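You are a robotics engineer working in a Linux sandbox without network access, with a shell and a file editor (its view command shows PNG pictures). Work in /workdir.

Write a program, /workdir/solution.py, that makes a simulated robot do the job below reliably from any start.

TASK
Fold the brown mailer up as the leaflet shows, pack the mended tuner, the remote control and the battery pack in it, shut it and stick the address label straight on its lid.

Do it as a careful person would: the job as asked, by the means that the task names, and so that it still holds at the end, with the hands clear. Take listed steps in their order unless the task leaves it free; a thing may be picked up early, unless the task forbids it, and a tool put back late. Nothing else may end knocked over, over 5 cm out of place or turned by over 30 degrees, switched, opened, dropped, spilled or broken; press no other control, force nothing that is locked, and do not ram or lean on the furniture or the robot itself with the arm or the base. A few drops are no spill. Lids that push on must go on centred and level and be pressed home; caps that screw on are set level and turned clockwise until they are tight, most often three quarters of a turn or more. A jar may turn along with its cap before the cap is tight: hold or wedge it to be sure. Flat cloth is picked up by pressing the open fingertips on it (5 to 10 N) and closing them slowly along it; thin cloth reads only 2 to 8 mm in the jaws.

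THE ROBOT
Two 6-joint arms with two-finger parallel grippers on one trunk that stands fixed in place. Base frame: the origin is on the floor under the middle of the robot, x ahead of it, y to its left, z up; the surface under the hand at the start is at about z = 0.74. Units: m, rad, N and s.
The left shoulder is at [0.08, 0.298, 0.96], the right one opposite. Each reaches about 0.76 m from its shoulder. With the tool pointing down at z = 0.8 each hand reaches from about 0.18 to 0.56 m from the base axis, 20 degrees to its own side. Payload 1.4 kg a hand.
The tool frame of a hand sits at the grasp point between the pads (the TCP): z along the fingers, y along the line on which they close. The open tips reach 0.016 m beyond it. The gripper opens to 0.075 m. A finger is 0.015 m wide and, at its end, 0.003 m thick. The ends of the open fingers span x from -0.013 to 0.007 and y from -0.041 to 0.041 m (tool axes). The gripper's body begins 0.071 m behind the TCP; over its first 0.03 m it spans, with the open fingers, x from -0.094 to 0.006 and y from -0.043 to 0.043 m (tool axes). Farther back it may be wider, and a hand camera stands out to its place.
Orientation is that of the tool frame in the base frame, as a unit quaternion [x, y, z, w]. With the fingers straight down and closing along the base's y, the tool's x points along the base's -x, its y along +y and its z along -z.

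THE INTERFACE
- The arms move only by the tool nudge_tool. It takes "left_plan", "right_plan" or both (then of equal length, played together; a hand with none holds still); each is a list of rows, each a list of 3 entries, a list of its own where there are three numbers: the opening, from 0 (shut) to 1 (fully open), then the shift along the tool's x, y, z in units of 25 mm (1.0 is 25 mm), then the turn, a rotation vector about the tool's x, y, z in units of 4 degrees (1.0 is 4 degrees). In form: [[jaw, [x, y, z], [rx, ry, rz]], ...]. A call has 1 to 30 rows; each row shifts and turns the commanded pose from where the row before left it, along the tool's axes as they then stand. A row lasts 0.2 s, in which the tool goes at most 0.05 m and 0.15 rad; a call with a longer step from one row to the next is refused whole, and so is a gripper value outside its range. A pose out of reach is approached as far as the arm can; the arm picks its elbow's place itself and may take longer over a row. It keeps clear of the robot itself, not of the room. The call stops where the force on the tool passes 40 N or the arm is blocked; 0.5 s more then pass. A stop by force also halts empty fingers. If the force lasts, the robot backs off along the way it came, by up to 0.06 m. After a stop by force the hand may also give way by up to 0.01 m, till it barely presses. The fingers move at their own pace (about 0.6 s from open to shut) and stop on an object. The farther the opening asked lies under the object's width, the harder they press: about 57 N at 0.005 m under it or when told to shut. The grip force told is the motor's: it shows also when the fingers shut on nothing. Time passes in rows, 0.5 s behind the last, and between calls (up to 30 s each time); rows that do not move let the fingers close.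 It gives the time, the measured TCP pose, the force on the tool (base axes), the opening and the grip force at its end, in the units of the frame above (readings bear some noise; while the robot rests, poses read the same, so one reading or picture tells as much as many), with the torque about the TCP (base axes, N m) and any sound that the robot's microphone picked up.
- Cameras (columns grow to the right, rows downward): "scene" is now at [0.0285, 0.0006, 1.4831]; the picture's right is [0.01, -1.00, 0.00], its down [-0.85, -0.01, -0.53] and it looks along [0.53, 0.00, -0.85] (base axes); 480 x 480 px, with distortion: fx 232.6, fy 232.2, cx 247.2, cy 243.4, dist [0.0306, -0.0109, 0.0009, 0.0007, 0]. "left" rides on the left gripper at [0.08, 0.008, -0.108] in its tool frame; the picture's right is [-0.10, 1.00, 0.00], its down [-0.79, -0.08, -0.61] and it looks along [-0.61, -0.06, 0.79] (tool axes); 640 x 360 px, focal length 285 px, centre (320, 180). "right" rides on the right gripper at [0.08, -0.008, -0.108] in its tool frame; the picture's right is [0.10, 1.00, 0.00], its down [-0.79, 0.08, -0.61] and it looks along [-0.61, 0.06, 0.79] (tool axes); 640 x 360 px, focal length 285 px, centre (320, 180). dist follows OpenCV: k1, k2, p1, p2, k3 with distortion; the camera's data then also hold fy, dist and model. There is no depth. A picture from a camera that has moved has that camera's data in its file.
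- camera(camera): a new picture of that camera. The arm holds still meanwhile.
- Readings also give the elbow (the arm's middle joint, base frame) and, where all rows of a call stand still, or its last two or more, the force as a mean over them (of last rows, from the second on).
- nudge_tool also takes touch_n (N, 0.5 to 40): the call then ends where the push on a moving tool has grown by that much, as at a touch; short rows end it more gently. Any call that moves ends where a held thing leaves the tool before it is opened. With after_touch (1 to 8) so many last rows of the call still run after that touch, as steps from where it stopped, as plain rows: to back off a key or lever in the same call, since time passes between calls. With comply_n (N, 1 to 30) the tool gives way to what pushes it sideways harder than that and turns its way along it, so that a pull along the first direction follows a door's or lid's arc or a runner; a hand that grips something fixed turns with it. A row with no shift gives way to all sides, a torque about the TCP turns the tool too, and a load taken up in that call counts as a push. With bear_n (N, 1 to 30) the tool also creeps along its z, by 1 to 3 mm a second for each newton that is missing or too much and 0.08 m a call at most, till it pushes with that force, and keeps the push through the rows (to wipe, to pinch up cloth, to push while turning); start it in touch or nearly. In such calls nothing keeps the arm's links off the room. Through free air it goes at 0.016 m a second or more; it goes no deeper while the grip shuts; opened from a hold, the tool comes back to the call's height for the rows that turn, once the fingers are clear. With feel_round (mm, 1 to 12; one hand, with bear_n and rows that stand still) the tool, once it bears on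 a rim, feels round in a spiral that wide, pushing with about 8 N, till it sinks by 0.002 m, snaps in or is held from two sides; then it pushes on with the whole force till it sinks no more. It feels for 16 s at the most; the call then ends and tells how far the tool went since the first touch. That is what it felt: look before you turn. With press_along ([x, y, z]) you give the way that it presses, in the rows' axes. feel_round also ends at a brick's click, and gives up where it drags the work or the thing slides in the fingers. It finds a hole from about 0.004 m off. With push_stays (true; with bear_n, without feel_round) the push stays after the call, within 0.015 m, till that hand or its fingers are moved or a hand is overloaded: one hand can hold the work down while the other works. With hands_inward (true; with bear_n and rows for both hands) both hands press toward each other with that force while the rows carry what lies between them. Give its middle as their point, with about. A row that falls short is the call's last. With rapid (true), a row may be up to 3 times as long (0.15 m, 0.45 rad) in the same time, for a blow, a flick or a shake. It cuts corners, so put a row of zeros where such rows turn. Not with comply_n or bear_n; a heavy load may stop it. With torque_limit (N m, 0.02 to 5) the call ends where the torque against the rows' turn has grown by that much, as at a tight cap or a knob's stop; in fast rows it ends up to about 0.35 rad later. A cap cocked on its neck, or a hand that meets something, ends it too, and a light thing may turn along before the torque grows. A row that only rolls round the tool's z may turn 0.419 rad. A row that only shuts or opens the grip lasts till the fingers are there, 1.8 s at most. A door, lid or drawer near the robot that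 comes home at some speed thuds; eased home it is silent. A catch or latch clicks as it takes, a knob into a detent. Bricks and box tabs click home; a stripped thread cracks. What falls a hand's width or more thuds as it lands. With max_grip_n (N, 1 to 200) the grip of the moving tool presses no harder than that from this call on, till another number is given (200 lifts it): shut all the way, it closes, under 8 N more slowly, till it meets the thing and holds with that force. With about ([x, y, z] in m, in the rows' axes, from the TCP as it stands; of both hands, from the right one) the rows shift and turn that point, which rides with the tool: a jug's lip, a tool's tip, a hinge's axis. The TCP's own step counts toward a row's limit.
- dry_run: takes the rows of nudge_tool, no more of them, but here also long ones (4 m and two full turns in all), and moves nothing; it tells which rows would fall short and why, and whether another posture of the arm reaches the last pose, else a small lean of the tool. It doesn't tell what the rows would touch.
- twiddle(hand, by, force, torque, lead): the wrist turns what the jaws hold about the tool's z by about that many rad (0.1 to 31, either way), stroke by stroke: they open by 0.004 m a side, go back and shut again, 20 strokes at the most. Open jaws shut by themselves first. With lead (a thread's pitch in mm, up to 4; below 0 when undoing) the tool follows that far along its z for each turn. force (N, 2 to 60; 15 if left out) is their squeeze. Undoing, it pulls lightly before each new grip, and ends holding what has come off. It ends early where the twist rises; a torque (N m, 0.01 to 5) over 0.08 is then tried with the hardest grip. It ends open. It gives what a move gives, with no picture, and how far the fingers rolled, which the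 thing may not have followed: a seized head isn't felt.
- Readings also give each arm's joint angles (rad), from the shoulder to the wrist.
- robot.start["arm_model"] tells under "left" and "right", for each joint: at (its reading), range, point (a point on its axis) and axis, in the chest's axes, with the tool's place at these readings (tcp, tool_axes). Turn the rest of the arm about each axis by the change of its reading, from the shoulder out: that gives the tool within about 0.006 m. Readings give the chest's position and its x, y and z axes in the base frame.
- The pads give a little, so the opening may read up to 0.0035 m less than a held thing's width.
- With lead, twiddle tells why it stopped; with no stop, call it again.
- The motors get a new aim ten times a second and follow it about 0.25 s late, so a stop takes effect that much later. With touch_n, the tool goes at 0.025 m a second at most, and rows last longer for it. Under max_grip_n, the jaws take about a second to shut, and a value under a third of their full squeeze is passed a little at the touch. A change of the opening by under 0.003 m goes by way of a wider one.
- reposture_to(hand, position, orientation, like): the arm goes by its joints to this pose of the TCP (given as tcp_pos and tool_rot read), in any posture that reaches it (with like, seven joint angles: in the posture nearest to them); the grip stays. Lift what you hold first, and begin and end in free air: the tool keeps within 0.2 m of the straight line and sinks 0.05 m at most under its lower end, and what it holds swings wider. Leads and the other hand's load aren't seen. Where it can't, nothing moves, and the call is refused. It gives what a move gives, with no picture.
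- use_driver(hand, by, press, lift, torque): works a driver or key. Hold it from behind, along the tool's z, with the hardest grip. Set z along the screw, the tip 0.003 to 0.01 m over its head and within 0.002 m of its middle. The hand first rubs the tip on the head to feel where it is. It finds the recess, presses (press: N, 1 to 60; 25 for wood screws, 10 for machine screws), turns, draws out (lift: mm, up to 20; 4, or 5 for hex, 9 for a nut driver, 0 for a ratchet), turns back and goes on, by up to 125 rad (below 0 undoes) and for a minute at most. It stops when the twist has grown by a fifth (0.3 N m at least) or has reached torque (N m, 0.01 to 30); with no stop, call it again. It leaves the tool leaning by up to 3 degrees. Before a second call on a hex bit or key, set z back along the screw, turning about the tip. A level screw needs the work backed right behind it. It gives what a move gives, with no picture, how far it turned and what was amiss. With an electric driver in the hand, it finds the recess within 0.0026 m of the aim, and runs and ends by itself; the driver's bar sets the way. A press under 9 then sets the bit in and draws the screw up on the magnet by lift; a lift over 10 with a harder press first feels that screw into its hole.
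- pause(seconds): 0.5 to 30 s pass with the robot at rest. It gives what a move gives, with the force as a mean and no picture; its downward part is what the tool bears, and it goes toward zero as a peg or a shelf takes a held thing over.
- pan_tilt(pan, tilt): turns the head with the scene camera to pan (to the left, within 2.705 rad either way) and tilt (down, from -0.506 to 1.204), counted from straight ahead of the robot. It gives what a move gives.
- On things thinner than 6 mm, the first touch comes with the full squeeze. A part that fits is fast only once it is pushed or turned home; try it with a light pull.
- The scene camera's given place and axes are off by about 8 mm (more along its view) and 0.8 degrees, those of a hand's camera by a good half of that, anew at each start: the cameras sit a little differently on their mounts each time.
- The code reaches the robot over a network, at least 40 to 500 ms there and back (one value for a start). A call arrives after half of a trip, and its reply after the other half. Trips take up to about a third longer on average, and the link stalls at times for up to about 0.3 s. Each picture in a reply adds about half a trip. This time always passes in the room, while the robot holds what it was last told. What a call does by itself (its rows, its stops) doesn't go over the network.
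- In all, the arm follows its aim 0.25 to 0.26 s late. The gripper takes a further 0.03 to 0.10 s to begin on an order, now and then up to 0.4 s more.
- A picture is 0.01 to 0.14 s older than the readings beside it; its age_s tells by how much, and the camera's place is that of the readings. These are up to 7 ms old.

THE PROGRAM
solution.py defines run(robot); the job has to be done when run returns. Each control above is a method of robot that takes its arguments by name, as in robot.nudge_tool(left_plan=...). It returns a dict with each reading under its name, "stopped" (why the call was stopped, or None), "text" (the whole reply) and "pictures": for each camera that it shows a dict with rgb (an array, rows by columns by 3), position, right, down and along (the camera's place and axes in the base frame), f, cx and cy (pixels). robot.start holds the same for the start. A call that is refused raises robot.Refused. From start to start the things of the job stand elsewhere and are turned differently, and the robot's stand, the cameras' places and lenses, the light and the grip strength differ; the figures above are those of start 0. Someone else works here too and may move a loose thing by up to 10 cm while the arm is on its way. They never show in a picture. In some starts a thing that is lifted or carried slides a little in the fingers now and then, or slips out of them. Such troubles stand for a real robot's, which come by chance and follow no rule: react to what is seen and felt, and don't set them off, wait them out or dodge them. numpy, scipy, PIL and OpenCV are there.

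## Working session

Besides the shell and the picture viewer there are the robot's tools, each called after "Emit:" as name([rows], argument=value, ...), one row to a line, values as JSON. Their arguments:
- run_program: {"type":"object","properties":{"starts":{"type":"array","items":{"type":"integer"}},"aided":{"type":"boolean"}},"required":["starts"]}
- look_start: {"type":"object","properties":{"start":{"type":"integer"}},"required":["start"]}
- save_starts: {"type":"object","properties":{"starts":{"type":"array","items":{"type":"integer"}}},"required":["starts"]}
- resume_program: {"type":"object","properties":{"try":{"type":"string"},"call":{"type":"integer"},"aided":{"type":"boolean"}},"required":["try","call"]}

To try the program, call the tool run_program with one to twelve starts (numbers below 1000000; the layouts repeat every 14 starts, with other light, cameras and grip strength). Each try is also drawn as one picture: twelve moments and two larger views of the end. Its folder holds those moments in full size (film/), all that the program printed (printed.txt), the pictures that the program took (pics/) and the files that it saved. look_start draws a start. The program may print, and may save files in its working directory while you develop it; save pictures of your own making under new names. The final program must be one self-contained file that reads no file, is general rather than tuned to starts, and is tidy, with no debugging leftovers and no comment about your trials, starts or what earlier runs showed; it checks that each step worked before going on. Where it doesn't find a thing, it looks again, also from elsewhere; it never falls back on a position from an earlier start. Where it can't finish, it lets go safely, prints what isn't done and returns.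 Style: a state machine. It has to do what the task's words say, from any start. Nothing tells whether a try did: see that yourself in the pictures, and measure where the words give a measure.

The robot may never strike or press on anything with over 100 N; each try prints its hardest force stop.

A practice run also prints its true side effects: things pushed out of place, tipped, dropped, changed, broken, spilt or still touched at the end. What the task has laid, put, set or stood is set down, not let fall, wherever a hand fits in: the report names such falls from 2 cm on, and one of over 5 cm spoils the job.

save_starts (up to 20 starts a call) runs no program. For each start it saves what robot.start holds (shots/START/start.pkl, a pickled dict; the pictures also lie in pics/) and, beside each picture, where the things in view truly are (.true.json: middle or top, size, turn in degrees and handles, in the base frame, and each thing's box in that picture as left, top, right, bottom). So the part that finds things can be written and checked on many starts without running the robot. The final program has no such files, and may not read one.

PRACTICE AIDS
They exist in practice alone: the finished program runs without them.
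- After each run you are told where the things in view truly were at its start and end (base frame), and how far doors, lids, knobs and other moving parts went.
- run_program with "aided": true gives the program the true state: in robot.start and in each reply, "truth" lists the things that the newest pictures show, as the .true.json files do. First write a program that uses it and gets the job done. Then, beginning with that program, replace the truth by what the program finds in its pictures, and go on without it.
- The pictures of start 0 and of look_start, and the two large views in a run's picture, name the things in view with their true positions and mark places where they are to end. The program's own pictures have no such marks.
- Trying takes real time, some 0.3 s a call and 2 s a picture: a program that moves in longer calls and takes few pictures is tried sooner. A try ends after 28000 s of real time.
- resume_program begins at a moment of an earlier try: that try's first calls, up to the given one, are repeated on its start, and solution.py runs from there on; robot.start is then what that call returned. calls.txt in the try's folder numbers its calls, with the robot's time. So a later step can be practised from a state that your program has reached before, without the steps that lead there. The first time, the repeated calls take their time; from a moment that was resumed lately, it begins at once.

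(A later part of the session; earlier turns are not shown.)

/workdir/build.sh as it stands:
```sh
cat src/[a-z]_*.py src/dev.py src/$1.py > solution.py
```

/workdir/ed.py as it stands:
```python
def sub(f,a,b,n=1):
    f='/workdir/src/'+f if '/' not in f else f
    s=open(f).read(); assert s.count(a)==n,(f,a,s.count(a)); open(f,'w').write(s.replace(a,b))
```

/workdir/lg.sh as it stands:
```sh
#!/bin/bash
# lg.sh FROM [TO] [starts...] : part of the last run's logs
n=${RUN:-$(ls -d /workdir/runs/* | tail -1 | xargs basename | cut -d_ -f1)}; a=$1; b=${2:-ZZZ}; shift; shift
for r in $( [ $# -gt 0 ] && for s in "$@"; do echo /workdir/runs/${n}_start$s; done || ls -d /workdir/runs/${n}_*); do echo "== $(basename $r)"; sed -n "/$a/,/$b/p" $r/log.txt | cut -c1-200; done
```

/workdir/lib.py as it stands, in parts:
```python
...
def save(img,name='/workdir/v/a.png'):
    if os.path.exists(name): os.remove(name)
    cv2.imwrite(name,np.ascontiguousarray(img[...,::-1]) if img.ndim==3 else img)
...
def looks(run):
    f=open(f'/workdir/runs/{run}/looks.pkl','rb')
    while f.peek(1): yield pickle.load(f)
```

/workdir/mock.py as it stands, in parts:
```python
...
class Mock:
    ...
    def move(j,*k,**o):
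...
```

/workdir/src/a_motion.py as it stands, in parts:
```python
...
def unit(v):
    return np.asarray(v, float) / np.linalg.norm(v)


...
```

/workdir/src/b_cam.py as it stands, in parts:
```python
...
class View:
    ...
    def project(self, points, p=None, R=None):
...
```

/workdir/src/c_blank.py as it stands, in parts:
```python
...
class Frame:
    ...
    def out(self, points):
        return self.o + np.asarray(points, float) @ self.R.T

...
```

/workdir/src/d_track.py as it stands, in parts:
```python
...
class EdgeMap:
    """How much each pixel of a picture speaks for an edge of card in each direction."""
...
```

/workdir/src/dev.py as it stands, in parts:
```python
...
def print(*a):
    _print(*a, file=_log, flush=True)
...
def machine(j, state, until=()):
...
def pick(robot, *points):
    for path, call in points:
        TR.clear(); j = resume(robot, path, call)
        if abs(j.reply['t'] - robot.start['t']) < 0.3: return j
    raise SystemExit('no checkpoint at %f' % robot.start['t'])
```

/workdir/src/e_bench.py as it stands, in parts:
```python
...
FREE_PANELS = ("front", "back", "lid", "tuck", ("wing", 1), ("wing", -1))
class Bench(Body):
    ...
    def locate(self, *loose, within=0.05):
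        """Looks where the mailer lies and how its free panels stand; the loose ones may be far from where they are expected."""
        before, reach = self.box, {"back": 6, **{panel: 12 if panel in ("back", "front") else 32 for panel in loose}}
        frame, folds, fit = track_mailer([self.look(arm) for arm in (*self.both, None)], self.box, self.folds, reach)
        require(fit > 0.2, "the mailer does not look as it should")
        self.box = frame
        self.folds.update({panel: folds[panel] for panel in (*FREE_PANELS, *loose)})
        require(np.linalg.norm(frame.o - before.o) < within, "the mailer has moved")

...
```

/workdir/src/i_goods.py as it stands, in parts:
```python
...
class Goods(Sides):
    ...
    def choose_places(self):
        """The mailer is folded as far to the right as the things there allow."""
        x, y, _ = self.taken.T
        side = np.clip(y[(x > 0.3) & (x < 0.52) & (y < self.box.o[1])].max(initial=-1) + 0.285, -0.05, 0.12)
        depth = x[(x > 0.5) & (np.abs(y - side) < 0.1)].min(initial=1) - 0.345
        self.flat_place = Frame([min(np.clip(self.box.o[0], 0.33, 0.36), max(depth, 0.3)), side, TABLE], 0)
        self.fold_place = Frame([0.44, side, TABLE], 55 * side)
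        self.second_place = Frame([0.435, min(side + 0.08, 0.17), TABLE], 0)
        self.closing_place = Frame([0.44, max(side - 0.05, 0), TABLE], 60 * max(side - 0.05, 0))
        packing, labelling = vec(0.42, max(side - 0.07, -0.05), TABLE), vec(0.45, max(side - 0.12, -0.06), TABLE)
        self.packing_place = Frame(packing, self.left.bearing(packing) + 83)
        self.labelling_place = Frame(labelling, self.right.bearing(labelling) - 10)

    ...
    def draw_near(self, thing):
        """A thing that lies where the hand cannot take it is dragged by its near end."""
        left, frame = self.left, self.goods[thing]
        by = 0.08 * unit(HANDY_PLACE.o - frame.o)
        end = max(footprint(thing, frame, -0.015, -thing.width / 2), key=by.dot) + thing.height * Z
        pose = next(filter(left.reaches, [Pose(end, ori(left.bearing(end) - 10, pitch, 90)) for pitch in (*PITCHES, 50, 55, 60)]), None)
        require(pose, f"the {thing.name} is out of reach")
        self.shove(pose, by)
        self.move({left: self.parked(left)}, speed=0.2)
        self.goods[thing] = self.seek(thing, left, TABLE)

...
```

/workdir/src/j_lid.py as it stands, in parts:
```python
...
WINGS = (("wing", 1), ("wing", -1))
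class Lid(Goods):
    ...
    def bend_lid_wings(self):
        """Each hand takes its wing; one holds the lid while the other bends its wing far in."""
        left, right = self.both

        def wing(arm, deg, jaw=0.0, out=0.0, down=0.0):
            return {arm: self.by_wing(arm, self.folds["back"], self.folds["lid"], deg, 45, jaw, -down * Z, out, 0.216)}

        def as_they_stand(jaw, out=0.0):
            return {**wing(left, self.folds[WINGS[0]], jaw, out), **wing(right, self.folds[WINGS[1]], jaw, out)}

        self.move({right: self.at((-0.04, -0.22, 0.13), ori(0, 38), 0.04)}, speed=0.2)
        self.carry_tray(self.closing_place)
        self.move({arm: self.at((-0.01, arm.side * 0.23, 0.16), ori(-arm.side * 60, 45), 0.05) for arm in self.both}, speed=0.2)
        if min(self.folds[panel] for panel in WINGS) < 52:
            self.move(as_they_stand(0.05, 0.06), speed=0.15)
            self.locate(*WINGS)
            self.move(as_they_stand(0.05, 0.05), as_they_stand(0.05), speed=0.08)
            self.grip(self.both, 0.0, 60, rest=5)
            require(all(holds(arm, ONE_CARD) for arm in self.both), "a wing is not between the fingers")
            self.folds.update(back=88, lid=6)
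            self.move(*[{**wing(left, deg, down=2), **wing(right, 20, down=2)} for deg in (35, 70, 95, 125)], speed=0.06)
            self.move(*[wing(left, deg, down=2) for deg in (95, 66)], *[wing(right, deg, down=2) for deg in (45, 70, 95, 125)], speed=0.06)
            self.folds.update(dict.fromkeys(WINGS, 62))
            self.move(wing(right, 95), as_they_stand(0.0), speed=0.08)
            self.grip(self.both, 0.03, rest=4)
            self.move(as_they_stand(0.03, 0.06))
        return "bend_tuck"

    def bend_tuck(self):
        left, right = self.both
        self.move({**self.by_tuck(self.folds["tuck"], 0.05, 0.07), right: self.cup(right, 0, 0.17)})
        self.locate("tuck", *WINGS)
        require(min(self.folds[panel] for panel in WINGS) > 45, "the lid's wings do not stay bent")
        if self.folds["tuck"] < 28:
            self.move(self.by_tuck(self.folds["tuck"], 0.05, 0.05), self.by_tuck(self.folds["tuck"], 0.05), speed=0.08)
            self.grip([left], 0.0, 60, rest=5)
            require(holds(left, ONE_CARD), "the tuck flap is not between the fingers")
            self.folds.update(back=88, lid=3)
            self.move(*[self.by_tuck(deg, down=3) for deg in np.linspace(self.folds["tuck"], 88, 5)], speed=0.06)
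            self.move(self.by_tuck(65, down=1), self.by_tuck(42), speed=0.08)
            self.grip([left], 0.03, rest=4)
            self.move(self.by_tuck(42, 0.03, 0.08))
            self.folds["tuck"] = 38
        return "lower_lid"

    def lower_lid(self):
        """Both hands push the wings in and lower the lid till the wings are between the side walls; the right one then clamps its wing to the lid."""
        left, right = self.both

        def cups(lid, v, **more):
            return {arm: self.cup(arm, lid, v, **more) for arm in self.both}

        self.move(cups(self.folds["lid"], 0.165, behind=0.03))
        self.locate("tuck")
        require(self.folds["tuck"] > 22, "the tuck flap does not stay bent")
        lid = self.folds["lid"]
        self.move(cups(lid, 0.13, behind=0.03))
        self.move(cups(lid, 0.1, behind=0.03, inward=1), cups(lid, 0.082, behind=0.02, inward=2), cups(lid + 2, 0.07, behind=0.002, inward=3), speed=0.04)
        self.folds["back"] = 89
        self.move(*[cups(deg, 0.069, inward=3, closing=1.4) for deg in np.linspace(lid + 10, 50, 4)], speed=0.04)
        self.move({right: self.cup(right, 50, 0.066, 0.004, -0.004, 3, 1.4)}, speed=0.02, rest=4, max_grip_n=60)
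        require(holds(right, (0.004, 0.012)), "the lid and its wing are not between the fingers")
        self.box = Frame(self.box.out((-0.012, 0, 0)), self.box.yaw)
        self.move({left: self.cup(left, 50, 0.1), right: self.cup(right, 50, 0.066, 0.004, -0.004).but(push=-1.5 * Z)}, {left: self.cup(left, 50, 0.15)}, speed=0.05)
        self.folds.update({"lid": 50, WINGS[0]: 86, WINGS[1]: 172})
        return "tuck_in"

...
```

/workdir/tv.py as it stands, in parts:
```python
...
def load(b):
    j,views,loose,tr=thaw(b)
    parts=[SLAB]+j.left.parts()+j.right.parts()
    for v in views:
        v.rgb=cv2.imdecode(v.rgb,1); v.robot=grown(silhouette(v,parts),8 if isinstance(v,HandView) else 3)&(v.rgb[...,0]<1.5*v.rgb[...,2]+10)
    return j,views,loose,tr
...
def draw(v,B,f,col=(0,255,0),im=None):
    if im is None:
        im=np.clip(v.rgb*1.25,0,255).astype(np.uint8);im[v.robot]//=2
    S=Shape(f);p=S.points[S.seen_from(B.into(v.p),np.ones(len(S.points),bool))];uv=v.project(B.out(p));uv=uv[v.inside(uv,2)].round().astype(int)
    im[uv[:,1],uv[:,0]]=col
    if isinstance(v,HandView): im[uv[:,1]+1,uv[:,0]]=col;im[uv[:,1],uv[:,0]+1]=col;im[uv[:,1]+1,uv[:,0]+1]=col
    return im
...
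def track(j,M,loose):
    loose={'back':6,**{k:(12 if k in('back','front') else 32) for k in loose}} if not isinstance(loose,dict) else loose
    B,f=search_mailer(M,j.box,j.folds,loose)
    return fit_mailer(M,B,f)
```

Emit:
resume_program(try="091_start0", call=361, aided=true)

```text
start 0: the program ran to its end; ended at 743 s after 164 calls; force stops 0; side effects: none; picture: runs/095_start0/film.png
truly, at the start (base frame, m): brown mailer middle [0.385, 0.107, 0.741], turned -63.0 degrees; mended tuner middle [0.776, 0.331, 0.749], turned -32.0 degrees; brown mailer inside top [0.389, 0.109, 0.743], turned -63.0 degrees; remote control middle [0.377, 0.381, 0.748], turned -113.0 degrees; battery pack middle [0.595, 0.393, 0.748], turned 91.0 degrees; address label middle [0.394, -0.341, 0.815], turned -92.0 degrees; brown mailer left wall top middle [0.304, 0.268, 0.741], turned to 0.0 degrees (shut 90.0, open 0.0); brown mailer left inner wall middle [0.286, 0.303, 0.741], turned to 0.0 degrees (shut 90.0, open 0.0); brown mailer left outer wall middle [0.322, 0.232, 0.741], turned to 0.0 degrees (shut 90.0, open 0.0); brown mailer front wall middle [0.296, 0.062, 0.741], turned to 0.0 degrees (shut 90.0, open 0.0); brown mailer left front ear middle [0.239, 0.177, 0.741], turned to -0.0 degrees (shut 90.0, open 0.0); brown mailer right front ear middle [0.355, -0.052, 0.741], turned to -0.0 degrees (shut 90.0, open 0.0); brown mailer left back ear middle [0.416, 0.267, 0.741], turned to 0.0 degrees (shut 90.0, open 0.0); brown mailer right outer wall middle [0.449, -0.018, 0.741], turned to -0.0 degrees (shut 90.0, open 0.0); brown mailer right wall top middle [0.467, -0.053, 0.741], turned to 0.0 degrees (shut 90.0, open 0.0); brown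 mailer back wall middle [0.475, 0.153, 0.741], turned to -0.0 degrees (shut 90.0, open 0.0)
truly, at the end (base frame, m): brown mailer middle [0.436, 0.004, 0.741], turned -91.0 degrees; mended tuner middle [0.463, 0.028, 0.752], turned -91.0 degrees; brown mailer inside top [0.44, 0.004, 0.743], turned -91.0 degrees; remote control middle [0.4, 0.005, 0.751], turned 179.0 degrees; battery pack middle [0.461, -0.048, 0.751], turned -2.0 degrees; address label middle [0.394, -0.341, 0.815], turned -92.0 degrees; brown mailer right lid wing middle [0.484, -0.103, 0.879], turned to 60.2 degrees (shut 90.0, open 0.0); brown mailer right wall top middle [0.435, -0.097, 0.815], turned to 87.2 degrees (shut 90.0, open 0.0); brown mailer left lid wing middle [0.486, 0.107, 0.879], turned to 63.7 degrees (shut 90.0, open 0.0); brown mailer right back ear middle [0.472, -0.097, 0.779], turned to 89.5 degrees (shut 90.0, open 0.0); brown mailer tuck flap middle [0.517, 0.003, 0.972], turned to -1.3 degrees (shut 90.0, open 0.0); brown mailer right outer wall middle [0.435, -0.1, 0.778], turned to 89.6 degrees (shut 90.0, open 0.0); brown mailer right inner wall middle [0.435, -0.093, 0.779], turned to 92.3 degrees (shut 90.0, open 0.0); brown mailer right front ear middle [0.396, -0.096, 0.779], turned to 89.5 degrees (shut 90.0, open 0.0); brown mailer lid middle [0.509, 0.003, 0.877], turned to -0.5 degrees (shut 90.0, open 0.0); brown mailer left wall top middle [0.437, 0.104, 0.815], turned to 89.5 degrees (shut 90.0, open 0.0)
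truly, parts that move: brown mailer left wall top turns from 90 (shut) to 0 (open) degrees: 0 at the start, 0 to 90.6 on the way, 89.5 at the end; brown mailer left inner wall turns from 90 (shut) to 0 (open) degrees: 0 at the start, 0 to 89.9 on the way, 89.9 at the end; brown mailer left outer wall turns from 90 (shut) to 0 (open) degrees: 0 at the start, 0 to 89.6 on the way, 89.6 at the end; brown mailer front wall turns from 90 (shut) to 0 (open) degrees: 0 at the start, 0 to 84.8 on the way, 84.4 at the end; brown mailer left front ear turns from 90 (shut) to 0 (open) degrees: -0 at the start, -0 to 89.5 on the way, 89.5 at the end; brown mailer right front ear turns from 90 (shut) to 0 (open) degrees: -0 at the start, -0 to 89.6 on the way, 89.5 at the end; brown mailer left back ear turns from 90 (shut) to 0 (open) degrees: 0 at the start, 0 to 89.5 on the way, 89.5 at the end; brown mailer right outer wall turns from 90 (shut) to 0 (open) degrees: -0 at the start, -0 to 90 on the way, 89.6 at the end
```

```bash
cd /workdir; bash lg.sh "## pack" "## bend_lid" | grep -E "set_down|FIND.*left|##|!!"; bash lg.sh "## bend_lid"
```

```text
## pack call 384 t 520 33:27
   !! miss left 2 [ -2  78  24  42  85 -96]
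## pack call 396 t 543 34:13
   FIND mended left m1.65 [711. 328.] -31.5 err(7,-2,0.5) z0.749 t0
#406 set_down+3: (417,-54)y39  | le(-8,5,-9)F(3,-4,-2)
#407 set_down+3: (417,-54)y39  | le(-6,6,-8)F(0,0,1)
#408 set_down+3: (417,-54)y39  | le(0,-1,0)F(-3,2,3)
#409 set_down+5: (417,-54)y39  | le(0,-1,0)F(0,0,-3)
#410 set_down+6: (417,-54)y39  | le(1,-1,1)F(0,0,-3)
## pack call 411 t 569 34:55
   FIND mended left m1.64 [499. 163.] -18.0 err(-1,1,0.0) z0.749 t0
#426 set_down+3: (417,-54)y39  | le(-1,3,-4)F(0,6,-1)
#427 set_down+3: (417,-54)y39  | le(-2,7,-7)F(0,-1,1)
#428 set_down+3: (417,-54)y39  | le(-3,4,0)F(-1,0,8)
#429 set_down+5: (418,-54)y39 B=84 Lid=-11 | le(2,2,2)F(-1,7,3)
#430 set_down+6: (418,-54)y39  | le(0,1,1)F(1,1,-2)
   FIND mended left m1.44 [421. -19.] -53.5 err(-3,-1,-1.5) z0.752 t0
## pack call 435 t 605 35:51
   FIND batter left m1.65 [598. 395.] 0.0 err(3,2,-1.0) z0.748 t0
#450 set_down+3: (418,-54)y39  | le(-1,0,-4)F(0,8,0)
#451 set_down+3: (418,-54)y39  | le(-2,7,-8)F(0,-1,1)
#452 set_down+3: (418,-54)y39  | le(-4,3,1)F(0,-4,7)
#453 set_down+5: (419,-53)y39  | le(2,2,2)F(-1,8,2)
#454 set_down+6: (419,-53)y39  | le(2,-1,1)F(1,4,0)
   FIND batter left m1.13 [470. -82.] -53.8 err(-2,-6,-0.8) z0.751 t0
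## pack call 459 t 642 36:57
   FIND remote left m1.69 [375. 384.] -24.0 err(-2,3,-1.0) z0.748 t0
#474 set_down+3: (419,-53)y39  | le(3,5,-5)F(-1,8,-1)
#475 set_down+3: (419,-53)y39  | le(1,7,-8)F(0,-1,1)
#476 set_down+3: (419,-53)y39  | le(1,2,1)F(0,3,4)
#477 set_down+5: (419,-54)y39  | le(0,0,2)F(0,6,1)
#478 set_down+6: (419,-54)y39  | le(-1,2,0)F(-1,0,-2)
   FIND remote left m1.66 [392. -76.] -49.6 err(-1,-2,0.4) z0.751 t0
## pack call 483 t 677 38:00
## bend_lid_wings call 483 t 677 38:00
== 095_start0
## bend_lid_wings call 483 t 677 38:00
#484 bend_lid_wings+10: (419,-54)y39  | re(-1,1,-2)F(-3,2,0)
#485 carry_tray+7: (419,-54)y39  | re(-2,3,-3)F(4,-2,-1)
   LOOK#489 carry_tray+8 q0.40 0.4s mv(1,-5,0) err(-2,-3,0.2) 
#490 carry_tray+9: (419,-54)y39  | re(-3,1,-3)F(-3,1,1)
#491 carry_tray+10: (419,-54)y39  | re(-3,2,-3)F(-5,1,1)w8.7
#492 carry_tray+12: (418,-54)y39 t1 ri=92 | re(-4,1,-4)F(0,-1,-4)w8.7
#493 slide+8: (439,1)y1 t1  | re(-5,1,-4)F(-4,-3,3)w8.7
#494 catch_up+6: (440,1)y1 t1  | re(-4,1,-4)F(1,0,-4)w8.7
#495 let_go+2: (440,1)y1 t1  | re(0,-2,1)F(0,0,-1)w8.7
#496 let_go+3: (440,1)y1 rt=87 | re(0,-2,1)F(0,0,-1)
#497 leave_wall+2: (440,1)y1  | re(-1,1,2)F(-1,-1,-2)
   LOOK#501 carry_tray+16 q0.43 0.4s mv(0,-2,0) err(2,-4,-0.5) 
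#502 bend_lid_wings+12: (440,1)y1  | le(0,2,-1)F(-4,-1,-1) re(-2,-2,-2)F(-3,1,-1)
   !! miss left 14 [  4  55  40  82  43 -70]
   !! miss right 24 [  3  57  38  82  42 -74]
#503 bend_lid_wings+14: (440,1)y1  | le(-3,-1,-4)F(-8,1,-3) re(-8,1,-1)F(-4,0,0)
   LOOK#508 bend_lid_wings+15 q0.46 0.6s mv(-0,4,0) err(2,0,-0.1) lw=4/2 rw=-1/1
   !! miss left 11 [  8  62  37  82  43 -69]
   !! miss right 25 [  8  64  34  82  42 -73]
#509 bend_lid_wings+16: (440,1)y1 rbe=90 | le(4,1,-3)F(-7,0,-1) re(1,1,1)F(-3,0,0)
   !! miss left 3 [  8  62  37  82  43 -69]
   !! miss right 17 [  8  64  34  82  42 -73]
#510 bend_lid_wings+17: (437,6)y-4 Lid=-8 lw=9 | le(1,1,-2)F(6,1,0)w2.2 re(-12,2,3)F(-2,-1,2)w2.2
   !! miss right 10 [ 12  28  97  27  53 -51]
#512 bend_lid_wings+20: (434,4)y-1 Lid=7 T=-2 lw=127 rw=18 | le(0,0,-1)F(-2,6,2)w2.2 re(-5,1,-3)F(2,-1,-2)w2.2
#514 bend_lid_wings+21: (437,4)y0 lw=67 rw=123 | le(0,1,-2)F(4,-2,1)w2.0 re(1,-2,1)F(-2,-4,2)w2.2
#515 bend_lid_wings+23: (436,3)y-1 lw=64 rw=60 | le(1,0,0)F(-1,1,-3)w2.2 re(-2,2,0)F(4,1,-2)w2.0
#516 bend_lid_wings+24: (436,4)y-1  | le(1,0,1)F(1,1,-2) re(-2,-1,-1)F(-5,-2,0)
#517 bend_lid_wings+25: (436,4)y-1  | le(-1,1,-2)F(3,-1,0) re(-1,0,1)F(2,2,0)
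## bend_tuck call 517 t 737 39:52
#518 bend_tuck+2: (436,4)y-1 Lid=-0 | le(-3,1,-1)F(-6,-1,-2) re(-2,-1,-3)F(-5,3,0)
   LOOK#522 bend_tuck+3 q0.38 0.7s mv(-6,3,-1) err(-0,0,0.4) Lid=6/-0 T=-29/-1 lw=55/64 rw=45/60
## FAILED the lid's wings do not stay bent
```

```bash
cd /workdir && cat tv.py tt.py; cat te.py | head -40
```

```text
from lib import *
import lib
def load(b):
    j,views,loose,tr=thaw(b)
    parts=[SLAB]+j.left.parts()+j.right.parts()
    for v in views:
        v.rgb=cv2.imdecode(v.rgb,1); v.robot=grown(silhouette(v,parts),8 if isinstance(v,HandView) else 3)&(v.rgb[...,0]<1.5*v.rgb[...,2]+10)
    return j,views,loose,tr
def truth(j,tr):
    t=tr['brown mailer'];f=dict(j.folds)
    for k in f:
        if true_name(k) in tr: f[k]=tr[true_name(k)]['now']
    B=Frame([*t['centre'][:2],TABLE],t['yaw']+90)
    return B,f
def draw(v,B,f,col=(0,255,0),im=None):
    if im is None:
        im=np.clip(v.rgb*1.25,0,255).astype(np.uint8);im[v.robot]//=2
    S=Shape(f);p=S.points[S.seen_from(B.into(v.p),np.ones(len(S.points),bool))];uv=v.project(B.out(p));uv=uv[v.inside(uv,2)].round().astype(int)
    im[uv[:,1],uv[:,0]]=col
    if isinstance(v,HandView): im[uv[:,1]+1,uv[:,0]]=col;im[uv[:,1],uv[:,0]+1]=col;im[uv[:,1]+1,uv[:,0]+1]=col
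    return im
def row(views,ims,B):
    c=views[2].project(B.out((0.04,0,0.05))).astype(int)
    return np.hstack([ims[0][::-1,::-1],ims[1][::-1,::-1],cv2.resize(ims[2][c[1]-60:c[1]+60,c[0]-90:c[0]+90],None,fx=3,fy=3,interpolation=cv2.INTER_CUBIC)])
def scene_cal(run):
    p=sorted(lib._g.glob(f'/workdir/runs/{run}/pics/*_scene.png'))[1]
    d=json.load(open(p[:-3]+'json'));d['rgb']=cv2.imread(p)[...,::-1];v=View(d)
    B=thaw(next(looks(run))[2])[0].box
    assert read_blank(v,B)
    return v.p,v.R
def cal_views(run):
    calls=[int(l.split()[0].strip('.:')) for l in open(f'/workdir/runs/{run}/calls.txt') if 'camera' in l and l.split()[0].strip('.:').isdigit()]
    pics=sorted(lib._g.glob(f'/workdir/runs/{run}/pics/*.png'))[3:]
    j=thaw(next(looks(run))[2])[0];views=[]
    for n,p in list(zip(calls,pics))[1:13]:
        d=json.load(open(p[:-3]+'json'));d['rgb']=cv2.imread(p)[...,::-1].copy();h=p.split('_')[-1][:-4]
        v=HandView(d,thaw(stored(run,n))[0].arms[h]);v.arm=j.arms[h];v.place();views.append(v)
    return j,views

def prepared(run):
    c=f'/tmp/cal_{run}.pkl'
    if not os.path.exists(c):
        j=thaw(next(looks(run))[2])[0]
        pickle.dump(getattr(j,'head',None) or scene_cal(run),open(c,'wb'))
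    head=pickle.load(open(c,'rb'))
    for n,tag,b in looks(run):
        j,views,loose,tr=load(b);views[2].p,views[2].R=head;B,f=truth(j,tr);B=Frame(B.o+[*j.bias[0],0],B.yaw)
        yield n,tag,j,views,loose,tr,B,f
def track(j,M,loose):
    loose={'back':6,**{k:(12 if k in('back','front') else 32) for k in loose}} if not isinstance(loose,dict) else loose
    B,f=search_mailer(M,j.box,j.folds,loose)
    return fit_mailer(M,B,f)
"""tt.py 'A=..;B=..' ... : tracker variants, summarised"""
from tv import *
import tv
cv2.setNumThreads(1)
runs=sys.argv[1].split(',');variants=sys.argv[2:]
base={k:getattr(lib,k) for k in 'PRIOR FOLD_SPREAD VIEW_SPREAD NOISE FOLD_PRIOR'.split()};base['LID']=0
res={v:[] for v in variants};fe={v:{'back':[],'other':[]} for v in variants}
for r in runs:
    lid={v:None for v in variants};was=None
    for n,tag,j,views,loose,tr,T,tf in prepared(r):
        M=[EdgeMap(v) for v in views];same=j.folds['lid']==was;was=j.folds['lid']
        for v in variants:
            lib.__dict__.update(base);exec(v,lib.__dict__)
            j.folds['lid']=lid[v] if same else was
            L={'back':6,**{k:(12 if k in('back','front') else 32) for k in loose}}
            if lib.LID and 'back' in loose: L['lid']=lib.LID
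            B,f,q=track(j,M,L);lid[v]=f['lid']
            res[v].append(np.r_[T.into(B.o)[:2]*1e3,B.yaw-T.yaw,q])
            for k in loose:
                if true_name(k) in tr and k[0]!='top': fe[v]['back' if k=='back' else 'other'].append(f[k]-tf[k])
for v in variants:
    E=np.array(res[v]);print(v,'rms',np.sqrt((E**2).mean(0)).round(2),'max',abs(E).max(0).round(1),{k:(np.sqrt(np.mean(np.square(x))).round(1),np.abs(x).max().round()) for k,x in fe[v].items()})
"""te.py RUN... : tracker against truth"""
from tv import *
cv2.setNumThreads(1)
for r in sys.argv[1:]:
    E=[];lid=None;t=time.time()
    for n,tag,j,views,loose,tr,T,tf in prepared(r):
        if lid is not None and j.folds['lid']==was: was,j.folds['lid']=j.folds['lid'],lid
        else: was=j.folds['lid']
        B,f,q=track(j,[EdgeMap(v) for v in views],loose)
        lid=f['lid'];e=np.r_[T.into(B.o)[:2]*1e3,B.yaw-T.yaw];p=np.r_[T.into(j.box.o)[:2]*1e3,j.box.yaw-T.yaw];E.append(np.r_[e,q])
        fe={k:(round(j.folds[k]),round(f[k]),round(tf[k])) for k in f if true_name(k) in tr and (k in loose and abs(f[k]-tf[k])>(3 if k in('back','front') else 7))}
        if np.abs(e*[1,1,2]).max()>4 or fe: print(' ',n,tag,'err',e.round(1),'prior',p.round(),'q',round(q,2),'tilt',tr['brown mailer']['tilt'],fe or '','lid',round(lid),tr.get('brown mailer lid',{}).get('now'))
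    E=np.array(E);print(r,len(E),'median',np.median(abs(E),0).round(2),'minq',E[:,3].min().round(2),'s/look',round((time.time()-t)/len(E),2))
```

```bash
cd /workdir && cat > ov.py <<'E'
"""ov.py RUN call... : tracker overlays (green = found, red = truth)"""
from tv import *
rows=[];want=list(map(int,sys.argv[2:]))
for n,tag,b in looks(sys.argv[1]):
    if n not in want: continue
    j,views,loose,tr=load(b)
    B,f,q=track(j,[EdgeMap(v) for v in views],loose);print(n,tag,round(q,2),{k:(round(j.folds[k]),round(f[k])) for k in (*FREE_PANELS,*loose)})
    ims=[draw(v,B,f) for v in views]
    c=views[2].project(B.out((0.04,0,0.1))).astype(int)
    rows.append(np.hstack([ims[0][::-1,::-1],ims[1][::-1,::-1],cv2.resize(ims[2][c[1]-60:c[1]+60,c[0]-70:c[0]+70],None,fx=3,fy=3,interpolation=cv2.INTER_CUBIC)]))
save(np.vstack(rows))
E
python3 ov.py 095_start0 508 522
```

```text
508 bend_lid_wings+15 0.46 {'front': (86, 85), 'back': (85, 85), 'lid': (-11, -11), 'tuck': (2, 2), ('wing', 1): (4, 4), ('wing', -1): (1, -1)}
522 bend_tuck+3 0.38 {'front': (85, 84), 'back': (88, 87), 'lid': (6, 6), 'tuck': (2, -29), ('wing', 1): (62, 55), ('wing', -1): (62, 43)}
```

View /workdir/v/a.png

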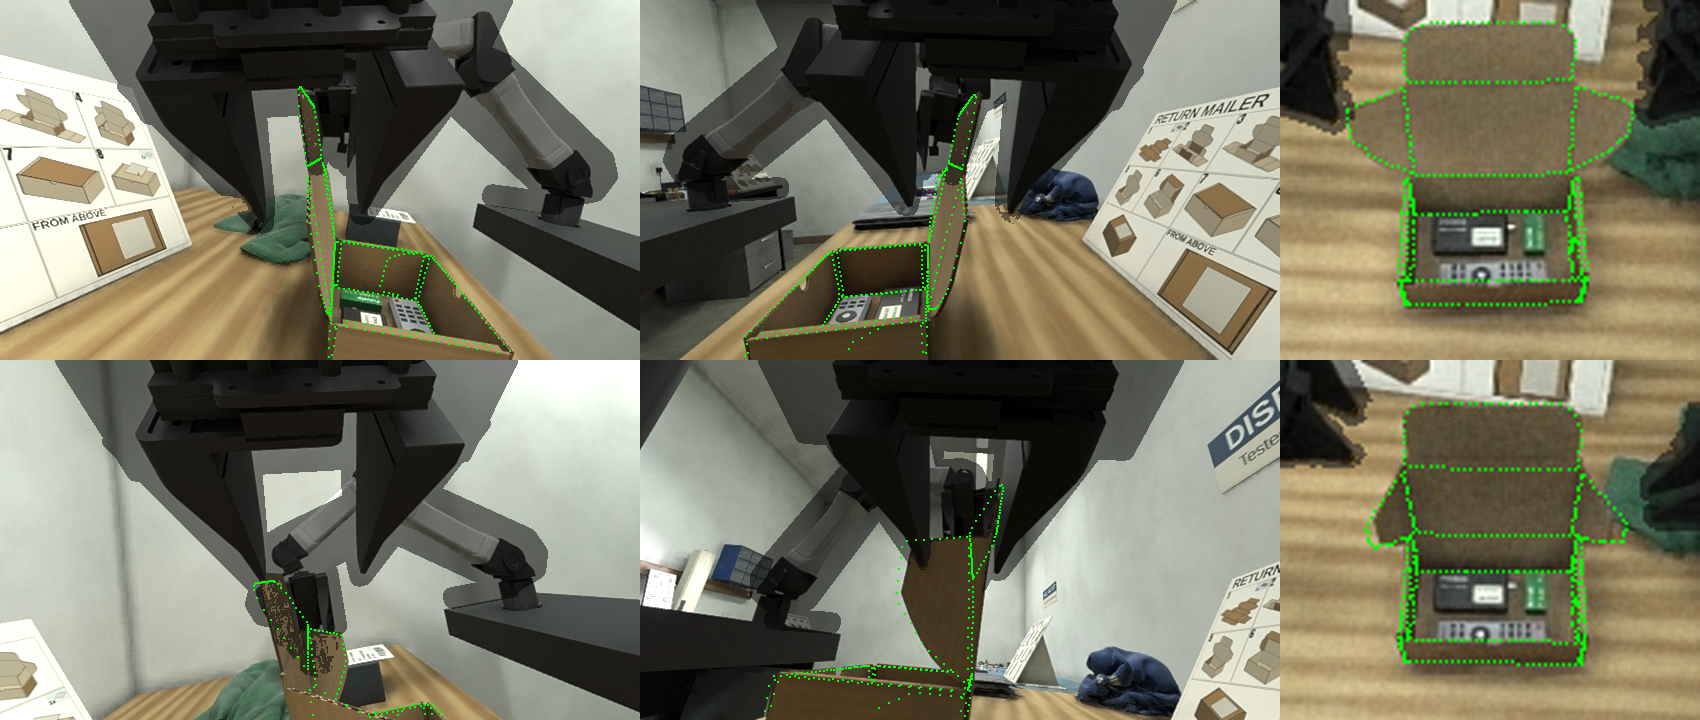

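```bash
cd /workdir && python3 - <<'E'
from ed import sub
sub('e_bench.py','{panel: 12 if panel in ("back", "front") else 32 for panel in loose}','{panel: {"back": 12, "front": 12, "lid": 18}.get(panel, 32) for panel in loose}')
sub('/workdir/tv.py',"(12 if k in('back','front') else 32)","{'back':12,'front':12,'lid':18}.get(k,32)")
f='j_lid.py'
sub(f,'''            self.move(as_they_stand(0.03, 0.06))
''','''            self.move(as_they_stand(0.03, 0.06))
            self.folds.update(back=86, lid=0)
''')
sub(f,'self.locate(*WINGS)','self.locate("lid", *WINGS)')
sub(f,'self.locate("tuck", *WINGS)','self.locate("lid", "tuck", *WINGS)')
sub(f,'self.locate("tuck")','self.locate("lid", "tuck")')
sub(f,'''            self.folds["tuck"] = 38
''','''            self.folds.update(back=86, lid=0, tuck=38)
''')
E
cat > src/exp65.py <<'E'
def run(robot):
    j=pick(robot,('095_start0',483))
    j.closing_place=Frame(j.closing_place.o-0.015*X,j.closing_place.yaw)
    machine(j,'bend_lid_wings',('done',))
E
python3 - <<'E'
from ed import sub
f='j_lid.py'
sub(f,'''            self.folds.update(back=88, lid=6)
''','''            self.folds.update(back=88, lid=6)
            self.box = Frame(self.closing_place.o + 0.022 * X, self.closing_place.yaw)
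''')
sub('i_goods.py','self.closing_place = Frame([0.44,','self.closing_place = Frame([0.425,')
sub('i_goods.py','by = 0.08 * unit(HANDY','by = 0.12 * unit(HANDY')
E
bash build.sh exp65
```

```text
(no output)
```

Emit:
resume_program(try="095_start0", call=483, aided=true)

```text
start 0: the program ran to its end; ended at 957 s after 183 calls; force stops 0; side effects: none; picture: runs/096_start0/film.png
truly, at the start (base frame, m): brown mailer middle [0.385, 0.107, 0.741], turned -63.0 degrees; mended tuner middle [0.776, 0.331, 0.749], turned -32.0 degrees; brown mailer inside top [0.389, 0.109, 0.743], turned -63.0 degrees; remote control middle [0.377, 0.381, 0.748], turned -113.0 degrees; battery pack middle [0.595, 0.393, 0.748], turned 91.0 degrees; address label middle [0.394, -0.341, 0.815], turned -92.0 degrees; brown mailer left wall top middle [0.304, 0.268, 0.741], turned to 0.0 degrees (shut 90.0, open 0.0); brown mailer left inner wall middle [0.286, 0.303, 0.741], turned to 0.0 degrees (shut 90.0, open 0.0); brown mailer left outer wall middle [0.322, 0.232, 0.741], turned to 0.0 degrees (shut 90.0, open 0.0); brown mailer front wall middle [0.296, 0.062, 0.741], turned to 0.0 degrees (shut 90.0, open 0.0); brown mailer left front ear middle [0.239, 0.177, 0.741], turned to -0.0 degrees (shut 90.0, open 0.0); brown mailer right front ear middle [0.355, -0.052, 0.741], turned to -0.0 degrees (shut 90.0, open 0.0); brown mailer left back ear middle [0.416, 0.267, 0.741], turned to 0.0 degrees (shut 90.0, open 0.0); brown mailer right outer wall middle [0.449, -0.018, 0.741], turned to -0.0 degrees (shut 90.0, open 0.0); brown mailer right wall top middle [0.467, -0.053, 0.741], turned to 0.0 degrees (shut 90.0, open 0.0); brown mailer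 back wall middle [0.475, 0.153, 0.741], turned to -0.0 degrees (shut 90.0, open 0.0)
truly, at the end (base frame, m): address label middle [0.464, -0.07, 0.814], turned -72.0 degrees; label feeder middle [0.427, -0.342, 0.777], turned -92.0 degrees; folded grey t-shirt middle [0.458, 0.611, 0.769], turned -89.0 degrees; folded grey t-shirt middle [0.475, 0.616, 0.749], turned -91.0 degrees; brown mailer right front ear middle [0.462, -0.163, 0.779], turned to 89.5 degrees (shut 90.0, open 0.0); green t-shirt middle [0.628, -0.356, 0.762], its own corners (two of the hem, then the upper outer ends) [[0.696, -0.296, 0.746], [0.612, -0.377, 0.742], [0.587, -0.191, 0.741], [0.75, -0.264, 0.741]], the middle of its top edge [0.645, -0.221, 0.749], 21% lying open
truly, parts that move: brown mailer left wall top turns from 90 (shut) to 0 (open) degrees: 0 at the start, 0 to 90.6 on the way, 89.3 at the end; brown mailer left inner wall turns from 90 (shut) to 0 (open) degrees: 0 at the start, 0 to 90.1 on the way, 90.1 at the end; brown mailer left outer wall turns from 90 (shut) to 0 (open) degrees: 0 at the start, 0 to 89.6 on the way, 89.6 at the end; brown mailer front wall turns from 90 (shut) to 0 (open) degrees: 0 at the start, 0 to 84.8 on the way, 84.4 at the end; brown mailer left front ear turns from 90 (shut) to 0 (open) degrees: -0 at the start, -0 to 89.6 on the way, 89.6 at the end; brown mailer right front ear turns from 90 (shut) to 0 (open) degrees: -0 at the start, -0 to 89.6 on the way, 89.5 at the end; brown mailer left back ear turns from 90 (shut) to 0 (open) degrees: 0 at the start, 0 to 89.6 on the way, 89.6 at the end; brown mailer right outer wall turns from 90 (shut) to 0 (open) degrees: -0 at the start, -0 to 90 on the way, 89.6 at the end
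```

```bash
cd /workdir; bash lg.sh "## bend_lid"
```

```text
== 096_start0
## bend_lid_wings call 483 t 677 44:34
#484 bend_lid_wings+10: (419,-54)y39 F=84 B=84 Lid=-11 rfe=90 ro=90 rt=88 ri=91 | re(0,0,-2)F(-3,3,0)
#485 carry_tray+7: (419,-54)y39 lt=90 li=90 | re(-3,3,-3)F(1,-2,-1)
   LOOK#489 carry_tray+8 q0.41 0.4s mv(1,-5,0) err(-2,-3,0.3) 
#490 carry_tray+9: (419,-54)y39 lo=90 | re(-3,2,-3)F(-4,1,2)
#491 carry_tray+10: (419,-54)y39  | re(-1,1,-1)F(-4,0,2)w8.7
#492 carry_tray+12: (418,-55)y39 t1  | re(-4,1,-4)F(-1,0,-5)w8.7
#493 slide+8: (422,1)y1 t1  | re(-6,0,-4)F(-1,-1,-3)w8.7
#494 catch_up+6: (428,-2)y0 t1 ri=92 | re(-2,-2,-2)F(1,1,-4)w8.7
#495 let_go+2: (428,-2)y0 t1  | re(-2,1,-1)F(0,0,-1)w8.7
#496 let_go+3: (429,-2)y0 rt=87 | re(-1,1,0)F(0,-1,0)
#497 leave_wall+2: (429,-2)y0  | re(-1,0,1)F(0,-1,-3)
   LOOK#501 carry_tray+16 q0.44 0.3s mv(2,-6,0) err(0,-4,0.5) 
#502 bend_lid_wings+12: (429,-2)y0 lbe=90 lw=2 | le(0,2,-1)F(-3,0,-1) re(-2,-2,-2)F(-2,1,0)
   !! miss left 12 [  4  53  43  82  43 -71]
   !! miss right 22 [  3  54  42  82  42 -75]
#503 bend_lid_wings+14: (429,-2)y0  | le(-4,0,-4)F(-8,0,-3) re(-4,2,4)F(1,0,2)
   LOOK#507 bend_lid_wings+15 q0.45 0.6s mv(-0,4,-0) err(-0,0,0.4) Lid=-10/-11 lw=4/2 rw=-1/1
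   !! miss left 10 [  9  60  40  82  43 -70]
   !! miss right 21 [  8  61  39  82  42 -74]
#508 bend_lid_wings+16: (429,-2)y0 rbe=90 | le(1,3,-5)F(-8,1,-1) re(0,1,0)F(-5,0,0)
   !! miss right 12 [  8  61  39  82  42 -74]
#509 bend_lid_wings+17: (428,3)y-3 Lid=-9 lw=7 | le(2,2,-3)F(8,0,1)w2.2 re(-10,2,0)F(-6,0,0)w2.2
   !! miss right 7 [ 12  29  96  27  53 -51]
#511 bend_lid_wings+21: (436,1)y-1 Lid=8 lw=125 rw=19 | le(-5,0,-4)F(-4,4,3)w2.2 re(-6,1,-4)F(3,0,0)w2.2
#513 bend_lid_wings+22: (439,1)y-1 T=-2 lw=66 rw=124 | le(-3,1,-4)F(3,-1,0)w2.0 re(-2,-2,-2)F(-4,-5,2)w2.0
#514 bend_lid_wings+24: (440,0)y-1 t1 lw=63 rw=61 | le(-2,1,-2)F(-2,0,-3)w2.2 re(-2,0,-2)F(4,2,-1)w2.2
#515 bend_lid_wings+25: (440,0)y-1  | le(-1,2,-1)F(0,0,-2) re(-2,0,0)F(-3,-2,1)
#516 bend_lid_wings+26: (440,0)y-1 lfe=90 | le(-1,1,-1)F(3,-1,0) re(-1,-1,1)F(2,3,-1)
## bend_tuck call 516 t 736 46:30
#517 bend_tuck+2: (440,0)y-1 Lid=1 | le(1,0,-3)F(-1,-1,0) re(-2,0,-3)F(-6,2,0)
   LOOK#521 bend_tuck+3 q0.40 0.6s mv(-13,0,0) err(-3,-1,1.3) B=82 Lid=3/1 T=2/-1 lw=64/63 rw=66/61
#522 bend_tuck+6: (440,0)y-1  | le(-1,-1,-5)F(8,0,1)
#523 bend_tuck+7: (444,1)y0 t1 T=0 | le(2,-1,0)F(-2,1,-3)w2.0
   !! miss left 3 [ 20  29 147 -82  49 -91]
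#524 bend_tuck+10: (444,1)y0 Lid=16 T=77 | le(-1,3,1)F(1,1,6)w2.2
#525 bend_tuck+11: (441,1)y1 t2 Lid=8 T=38 | le(4,3,0)F(-4,0,0)w2.2
#526 bend_tuck+12: (441,2)y1 Lid=5 | le(2,3,-1)F(4,0,0)
#527 bend_tuck+13: (442,2)y2 Lid=2 | le(-1,2,-4)F(3,0,0)
## lower_lid call 527 t 757 47:32
#528 lower_lid+7: (442,2)y2  | le(-2,2,-6)F(-3,-1,0) re(0,-2,-4)F(-5,1,0)
   LOOK#532 lower_lid+8 q0.38 0.5s mv(1,2,3) err(-4,-0,1.4) Lid=-2 T=46 rw=66/61
#533 lower_lid+11: (442,2)y2  | le(0,-1,-2)F(5,2,0) re(-6,2,-2)F(-7,1,0)
#534 lower_lid+12: (438,2)y3 Lid=1 lw=125 rw=129 | le(-2,-1,-2)F(5,4,-2) re(-2,2,-2)F(4,-3,-2)
#535 lower_lid+14: (414,-1)y2 Lid=48 lw=133 rw=137 | le(-11,-5,-2)F(1,2,4) re(-14,8,-4)F(1,-3,4)
#536 lower_lid+15: (415,0)y3 lw=130 rw=172 | re(-15,7,-6)F(-3,-3,-2)w6.7
#537 lower_lid+18: (412,-3)y0 Lid=46 lw=88 | le(3,2,1)F(1,-1,-2) re(-9,2,-7)F(3,0,-2)w6.7
## tuck_in call 537 t 776 48:30
#538 tuck_in+12: (413,-3)y0 B=91 | le(-2,0,0)F(-3,0,-1)
   LOOK#542 tuck_in+13 q0.44 0.4s mv(-17,-2,-4) err(-4,1,-0.3) F=88/84 Lid=50/46 T=42/37
#543 tuck_in+16: (405,-13)y-6  | le(-3,0,-2)F(-5,4,-1) re(-2,-4,-7)F(2,-1,-2)w6.7
#544 tuck_in+17: (405,-13)y-6 T=48 | le(2,0,4)F(5,-2,2) re(-2,-5,-7)F(2,0,-4)w6.7
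#545 tuck_in+18: (405,-13)y-6 T=91 | le(4,1,3)F(1,-2,2) re(-3,-4,-7)F(3,0,-5)w6.7
#546 tuck_in+19: (406,-14)y-6 Lid=54 T=121 | le(-2,0,4)F(0,-1,1) re(-3,-4,-7)F(1,-2,4)w6.7
   !! miss right 3 [ 15  44 147 -82  30 -82]
#547 tuck_in+20: (406,-14)y-5 Lid=66 T=116 | le(-2,-1,2)F(-2,1,6) re(0,-5,-5)F(3,0,4)w6.7
   !! miss right 3 [ 14  45 147 -82  29 -83]
#548 tuck_in+21: (406,-14)y-6 Lid=68 rw=160 | re(-2,-3,-6)F(1,0,2)
   !! miss right 3 [  0  44 150 -77  16 -91]
#549 tuck_in+22: (407,-15)y-5 T=115 rw=113 | re(-2,0,1)F(-1,2,-3)
#550 tuck_in+23: (408,-14)y-6 Lid=72 T=99 rw=103 | le(-1,7,-6)F(-2,3,2)
## press_lid call 550 t 795 49:34
#551 press_lid+6: (403,-10)y-6 Lid=91 T=88 | le(0,2,-3)F(1,0,10)
#552 press_lid+7: (403,-10)y-6  | le(0,1,0)F(0,0,-3)
#553 press_lid+8: (403,-10)y-6  | le(-1,1,-2)F(-1,0,-2) re(-2,-2,-3)F(-3,-2,-2)
   LOOK#557 press_lid+10 q0.40 0.4s mv(-5,-9,-5) err(1,-1,0.6) F=90/84 B=81/91 Lid=100/91 T=93/88 rw=90/103
## turn_parcel call 557 t 808 50:08
#558 drag+12: (403,-10)y-6  | le(-3,2,-4)F(-4,2,0) re(-3,-2,-3)F(-4,-3,-1)
   LOOK#563 drag+13 q0.36 0.4s mv(-4,-1,2) err(-3,-3,2.1) F=91/84 B=75/91 Lid=103/91 T=94/88 rw=90/103
#564 drag+14: (403,-10)y-6  | le(-3,3,-4)F(0,1,1) re(-3,-1,-5)F(0,0,2)
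#565 drag+15: (403,-10)y-6  | le(-2,4,-1)F(1,1,9) re(-1,-2,-1)F(0,0,7)
#566 drag+16: (458,-56)y17 B=88 Lid=94 T=86 | le(4,0,1)F(-4,5,4) re(8,-1,0)F(-4,-1,3)
#567 catch_up+6: (458,-56)y17  | le(3,-1,0)F(-3,5,6) re(7,-1,0)F(-3,0,3)
#568 catch_up+6: (458,-56)y17  | le(3,-1,0)F(-1,2,6) re(6,-1,-1)F(-3,-1,5)
#569 catch_up+6: (458,-56)y17  | le(3,0,0)F(-1,3,5) re(5,-3,-1)F(5,-2,10)
#570 drag+18: (458,-56)y17  | le(3,2,1)F(1,1,-2) re(-1,0,2)F(-1,-2,-2)
   LOOK#574 drag+20 q0.37 0.3s mv(3,-0,-5) err(-4,-3,-0.0) F=91/84 B=77/88 Lid=103/94 T=93/86 rw=90/103
#575 drag+12: (458,-56)y17  | le(1,2,-1)F(-2,3,0) re(-1,0,0)F(4,0,0)
   LOOK#579 drag+13 q0.40 0.3s mv(-6,0,-1) F=91/84 B=82/88 Lid=99/94 T=92/86 rw=90/103
#580 drag+14: (458,-56)y17  | le(-1,5,-4)F(1,1,2) re(-1,0,-3)F(1,0,1)
#581 drag+15: (458,-56)y17  | le(0,4,-1)F(1,-1,10) re(-1,0,-1)F(3,-1,8)
#582 drag+16: (458,-56)y17  | le(2,3,0)F(5,-1,4) re(-9,0,-1)F(-9,0,7)
#583 catch_up+6: (458,-56)y17  | le(-1,2,0)F(5,-2,4) re(9,-1,0)F(-7,0,3)
#584 catch_up+6: (458,-56)y17  | le(-2,1,0)F(3,0,3) re(11,-1,0)F(-4,0,3)
#585 catch_up+6: (458,-56)y17  | le(-2,1,0)F(4,-2,4) re(10,0,0)F(0,-1,4)
#586 drag+18: (458,-56)y17  | le(0,1,1)F(0,0,-2) re(-1,0,-1)F(-1,0,-2)
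   LOOK#590 drag+20 q0.43 0.3s mv(8,-2,-0) F=90/84 T=92/86 rw=90/103
#591 park+1: (458,-56)y17  | le(-1,1,-1)F(-3,-2,-1) re(-2,-1,-2)F(-2,4,-1)
## peel_label call 591 t 846 51:52
   FIND addres scene m1.60 [ 392. -340.] -2.5 err(-2,1,-0.5) z0.815 t0
#594 view_feeder+1: (458,-56)y17  | re(-1,3,-2)F(-5,2,-2)
   FIND addres right m1.71 [ 391. -344.] -2.5 err(-3,-3,-0.5) z0.815 t0
#597 peel_label+6: (463,-55)y21  | re(0,-1,0)F(1,-2,0)
#598 peel_label+7: (463,-55)y21  | re(-3,0,-3)F(0,-1,1)
#599 peel_label+8: (463,-55)y21  | re(-9,3,-4)F(-5,1,1)
#600 peel_label+9: (463,-55)y21  | re(2,0,0)F(3,-1,0)
#601 peel_label+11: (463,-55)y21  | re(2,-2,1)F(-1,6,-5)
#602 peel_label+11: (463,-55)y21  | re(1,-2,1)F(-1,7,-7)
#603 peel_label+11: (463,-55)y21  | re(0,-2,0)F(2,4,-11)
#604 peel_label+11: (463,-55)y21  | re(21,-48,29)F(2,-1,-2)
#605 peel_label+14: (463,-55)y21  | re(-2,-1,0)F(-1,0,-3)
## lay_label call 605 t 871 52:49
#606 lay_label+7: (463,-55)y21  | le(-1,2,-2)F(-3,4,1)
   LOOK#610 lay_label+8 q0.44 0.3s mv(0,2,-0) err(-4,-2,0.2) F=90/84 T=92/86 rw=90/103
#611 lay_label+10: (463,-55)y21  | re(-2,0,-3)F(-3,-1,0)
#612 lay_label+11: (463,-55)y21  | re(-3,-1,-5)F(1,-1,2)
   FIND laid p left m1.24 [483. -74.] 24.0 
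#615 lay_label+19: (463,-55)y21  | re(-1,0,-3)F(-4,-1,1)
   FIND laid p left m1.24 [483. -69.] 21.0 
#618 lay_label+20: (463,-55)y21  | le(-2,2,-5)F(-3,4,0)
#619 hold_down+1: (463,-55)y21  | le(-3,5,-6)F(0,0,1)
#620 hold_down+2: (463,-55)y21  | le(-1,0,6)F(-1,0,5)
#621 hold_down+3: (463,-55)y21  | le(-1,1,4)F(-1,0,10)
#622 lay_label+22: (463,-55)y21  | re(0,0,0)F(-1,0,-3)w11.8
#623 lay_label+23: (463,-55)y21  | re(-1,-2,-2)F(3,-1,-2)w11.8
#624 lay_label+24: (463,-55)y21  | re(-1,0,-2)F(0,1,-2)w11.8
#625 let_up+1: (463,-55)y21  | le(-2,2,-3)F(0,0,-2)
#626 lay_label+26: (463,-55)y21  | re(-1,-1,-1)F(-2,4,-2)
## press_label call 626 t 903 54:43
#627 label_on_lid+3: (463,-55)y21  | le(-2,2,-4)F(-3,6,-1)
   LOOK#631 label_on_lid+4 q0.46 0.2s mv(-3,-6,-2) F=90/84 T=92/85
   FIND addres left m1.64 [465. -73.] 17.5 err(1,-2,-0.5) z0.814 t2
#633 press_label+5: (463,-55)y21  | le(0,-5,-1)F(0,-1,2)
#634 press_label+6: (463,-55)y21  | le(0,-3,4)F(0,0,8)
#635 press_label+7: (463,-55)y21  | le(-3,6,-7)F(0,1,-3)
#636 press_label+5: (463,-55)y21  | le(0,3,-5)F(4,-5,-1)
#637 press_label+6: (463,-55)y21  | le(-1,2,4)F(1,-1,11)
#638 press_label+7: (463,-55)y21  | le(-2,6,-8)F(1,0,-2)
#639 press_label+5: (463,-55)y21  | le(0,4,-5)F(3,-4,-1)
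#640 press_label+6: (463,-55)y21  | le(2,2,4)F(1,0,9)
#641 press_label+7: (463,-55)y21  | le(-2,8,-8)F(0,0,-2)
#642 press_label+5: (463,-55)y21  | le(-1,1,0)F(-3,5,0)
#643 press_label+6: (463,-55)y21  | le(-1,2,3)F(0,1,10)
#644 press_label+7: (463,-55)y21  | le(-3,8,-8)F(-1,1,-2)
#645 press_label+5: (463,-55)y21  | le(1,3,-6)F(2,-5,-1)
#646 press_label+6: (463,-55)y21  | le(0,3,3)F(0,1,9)
#647 press_label+7: (463,-55)y21  | le(-2,5,-8)F(1,1,-3)
#648 press_label+5: (463,-55)y21  | le(1,3,-6)F(3,-5,-1)
#649 press_label+6: (463,-55)y21  | le(-1,1,3)F(0,0,9)
#650 press_label+7: (463,-55)y21  | le(-2,4,-9)F(0,0,-2)
#651 press_label+5: (463,-55)y21  | le(-2,2,-3)F(-3,6,0)
#652 press_label+6: (463,-55)y21  | le(-1,2,3)F(0,0,10)
#653 press_label+7: (463,-55)y21  | le(-1,4,-6)F(1,0,-1)
#654 press_label+5: (463,-55)y21  | le(1,3,-6)F(3,-6,-1)
#655 press_label+6: (463,-55)y21  | le(1,2,2)F(-2,2,10)
#656 press_label+7: (463,-55)y21  | le(-1,5,-7)F(0,1,-2)
#657 press_label+5: (463,-55)y21  | le(0,3,-5)F(2,-4,0)
#658 press_label+6: (463,-55)y21  | le(1,3,2)F(0,1,10)
#659 press_label+7: (463,-55)y21  | le(-3,6,-7)F(0,1,-3)
#660 label_on_lid+3: (463,-55)y21  | le(1,4,-4)F(-3,7,-1)
   LOOK#664 label_on_lid+4 q0.43 0.2s mv(0,0,0) F=90/84 T=92/85
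   FIND addres left m1.65 [464. -73.] 17.9 err(0,-3,-0.1) z0.814 t2
#666 park+1: (463,-55)y21  | le(-1,2,0)F(-4,-2,-2) re(0,-1,-2)F(2,-4,1)
## done call 666 t 957
```

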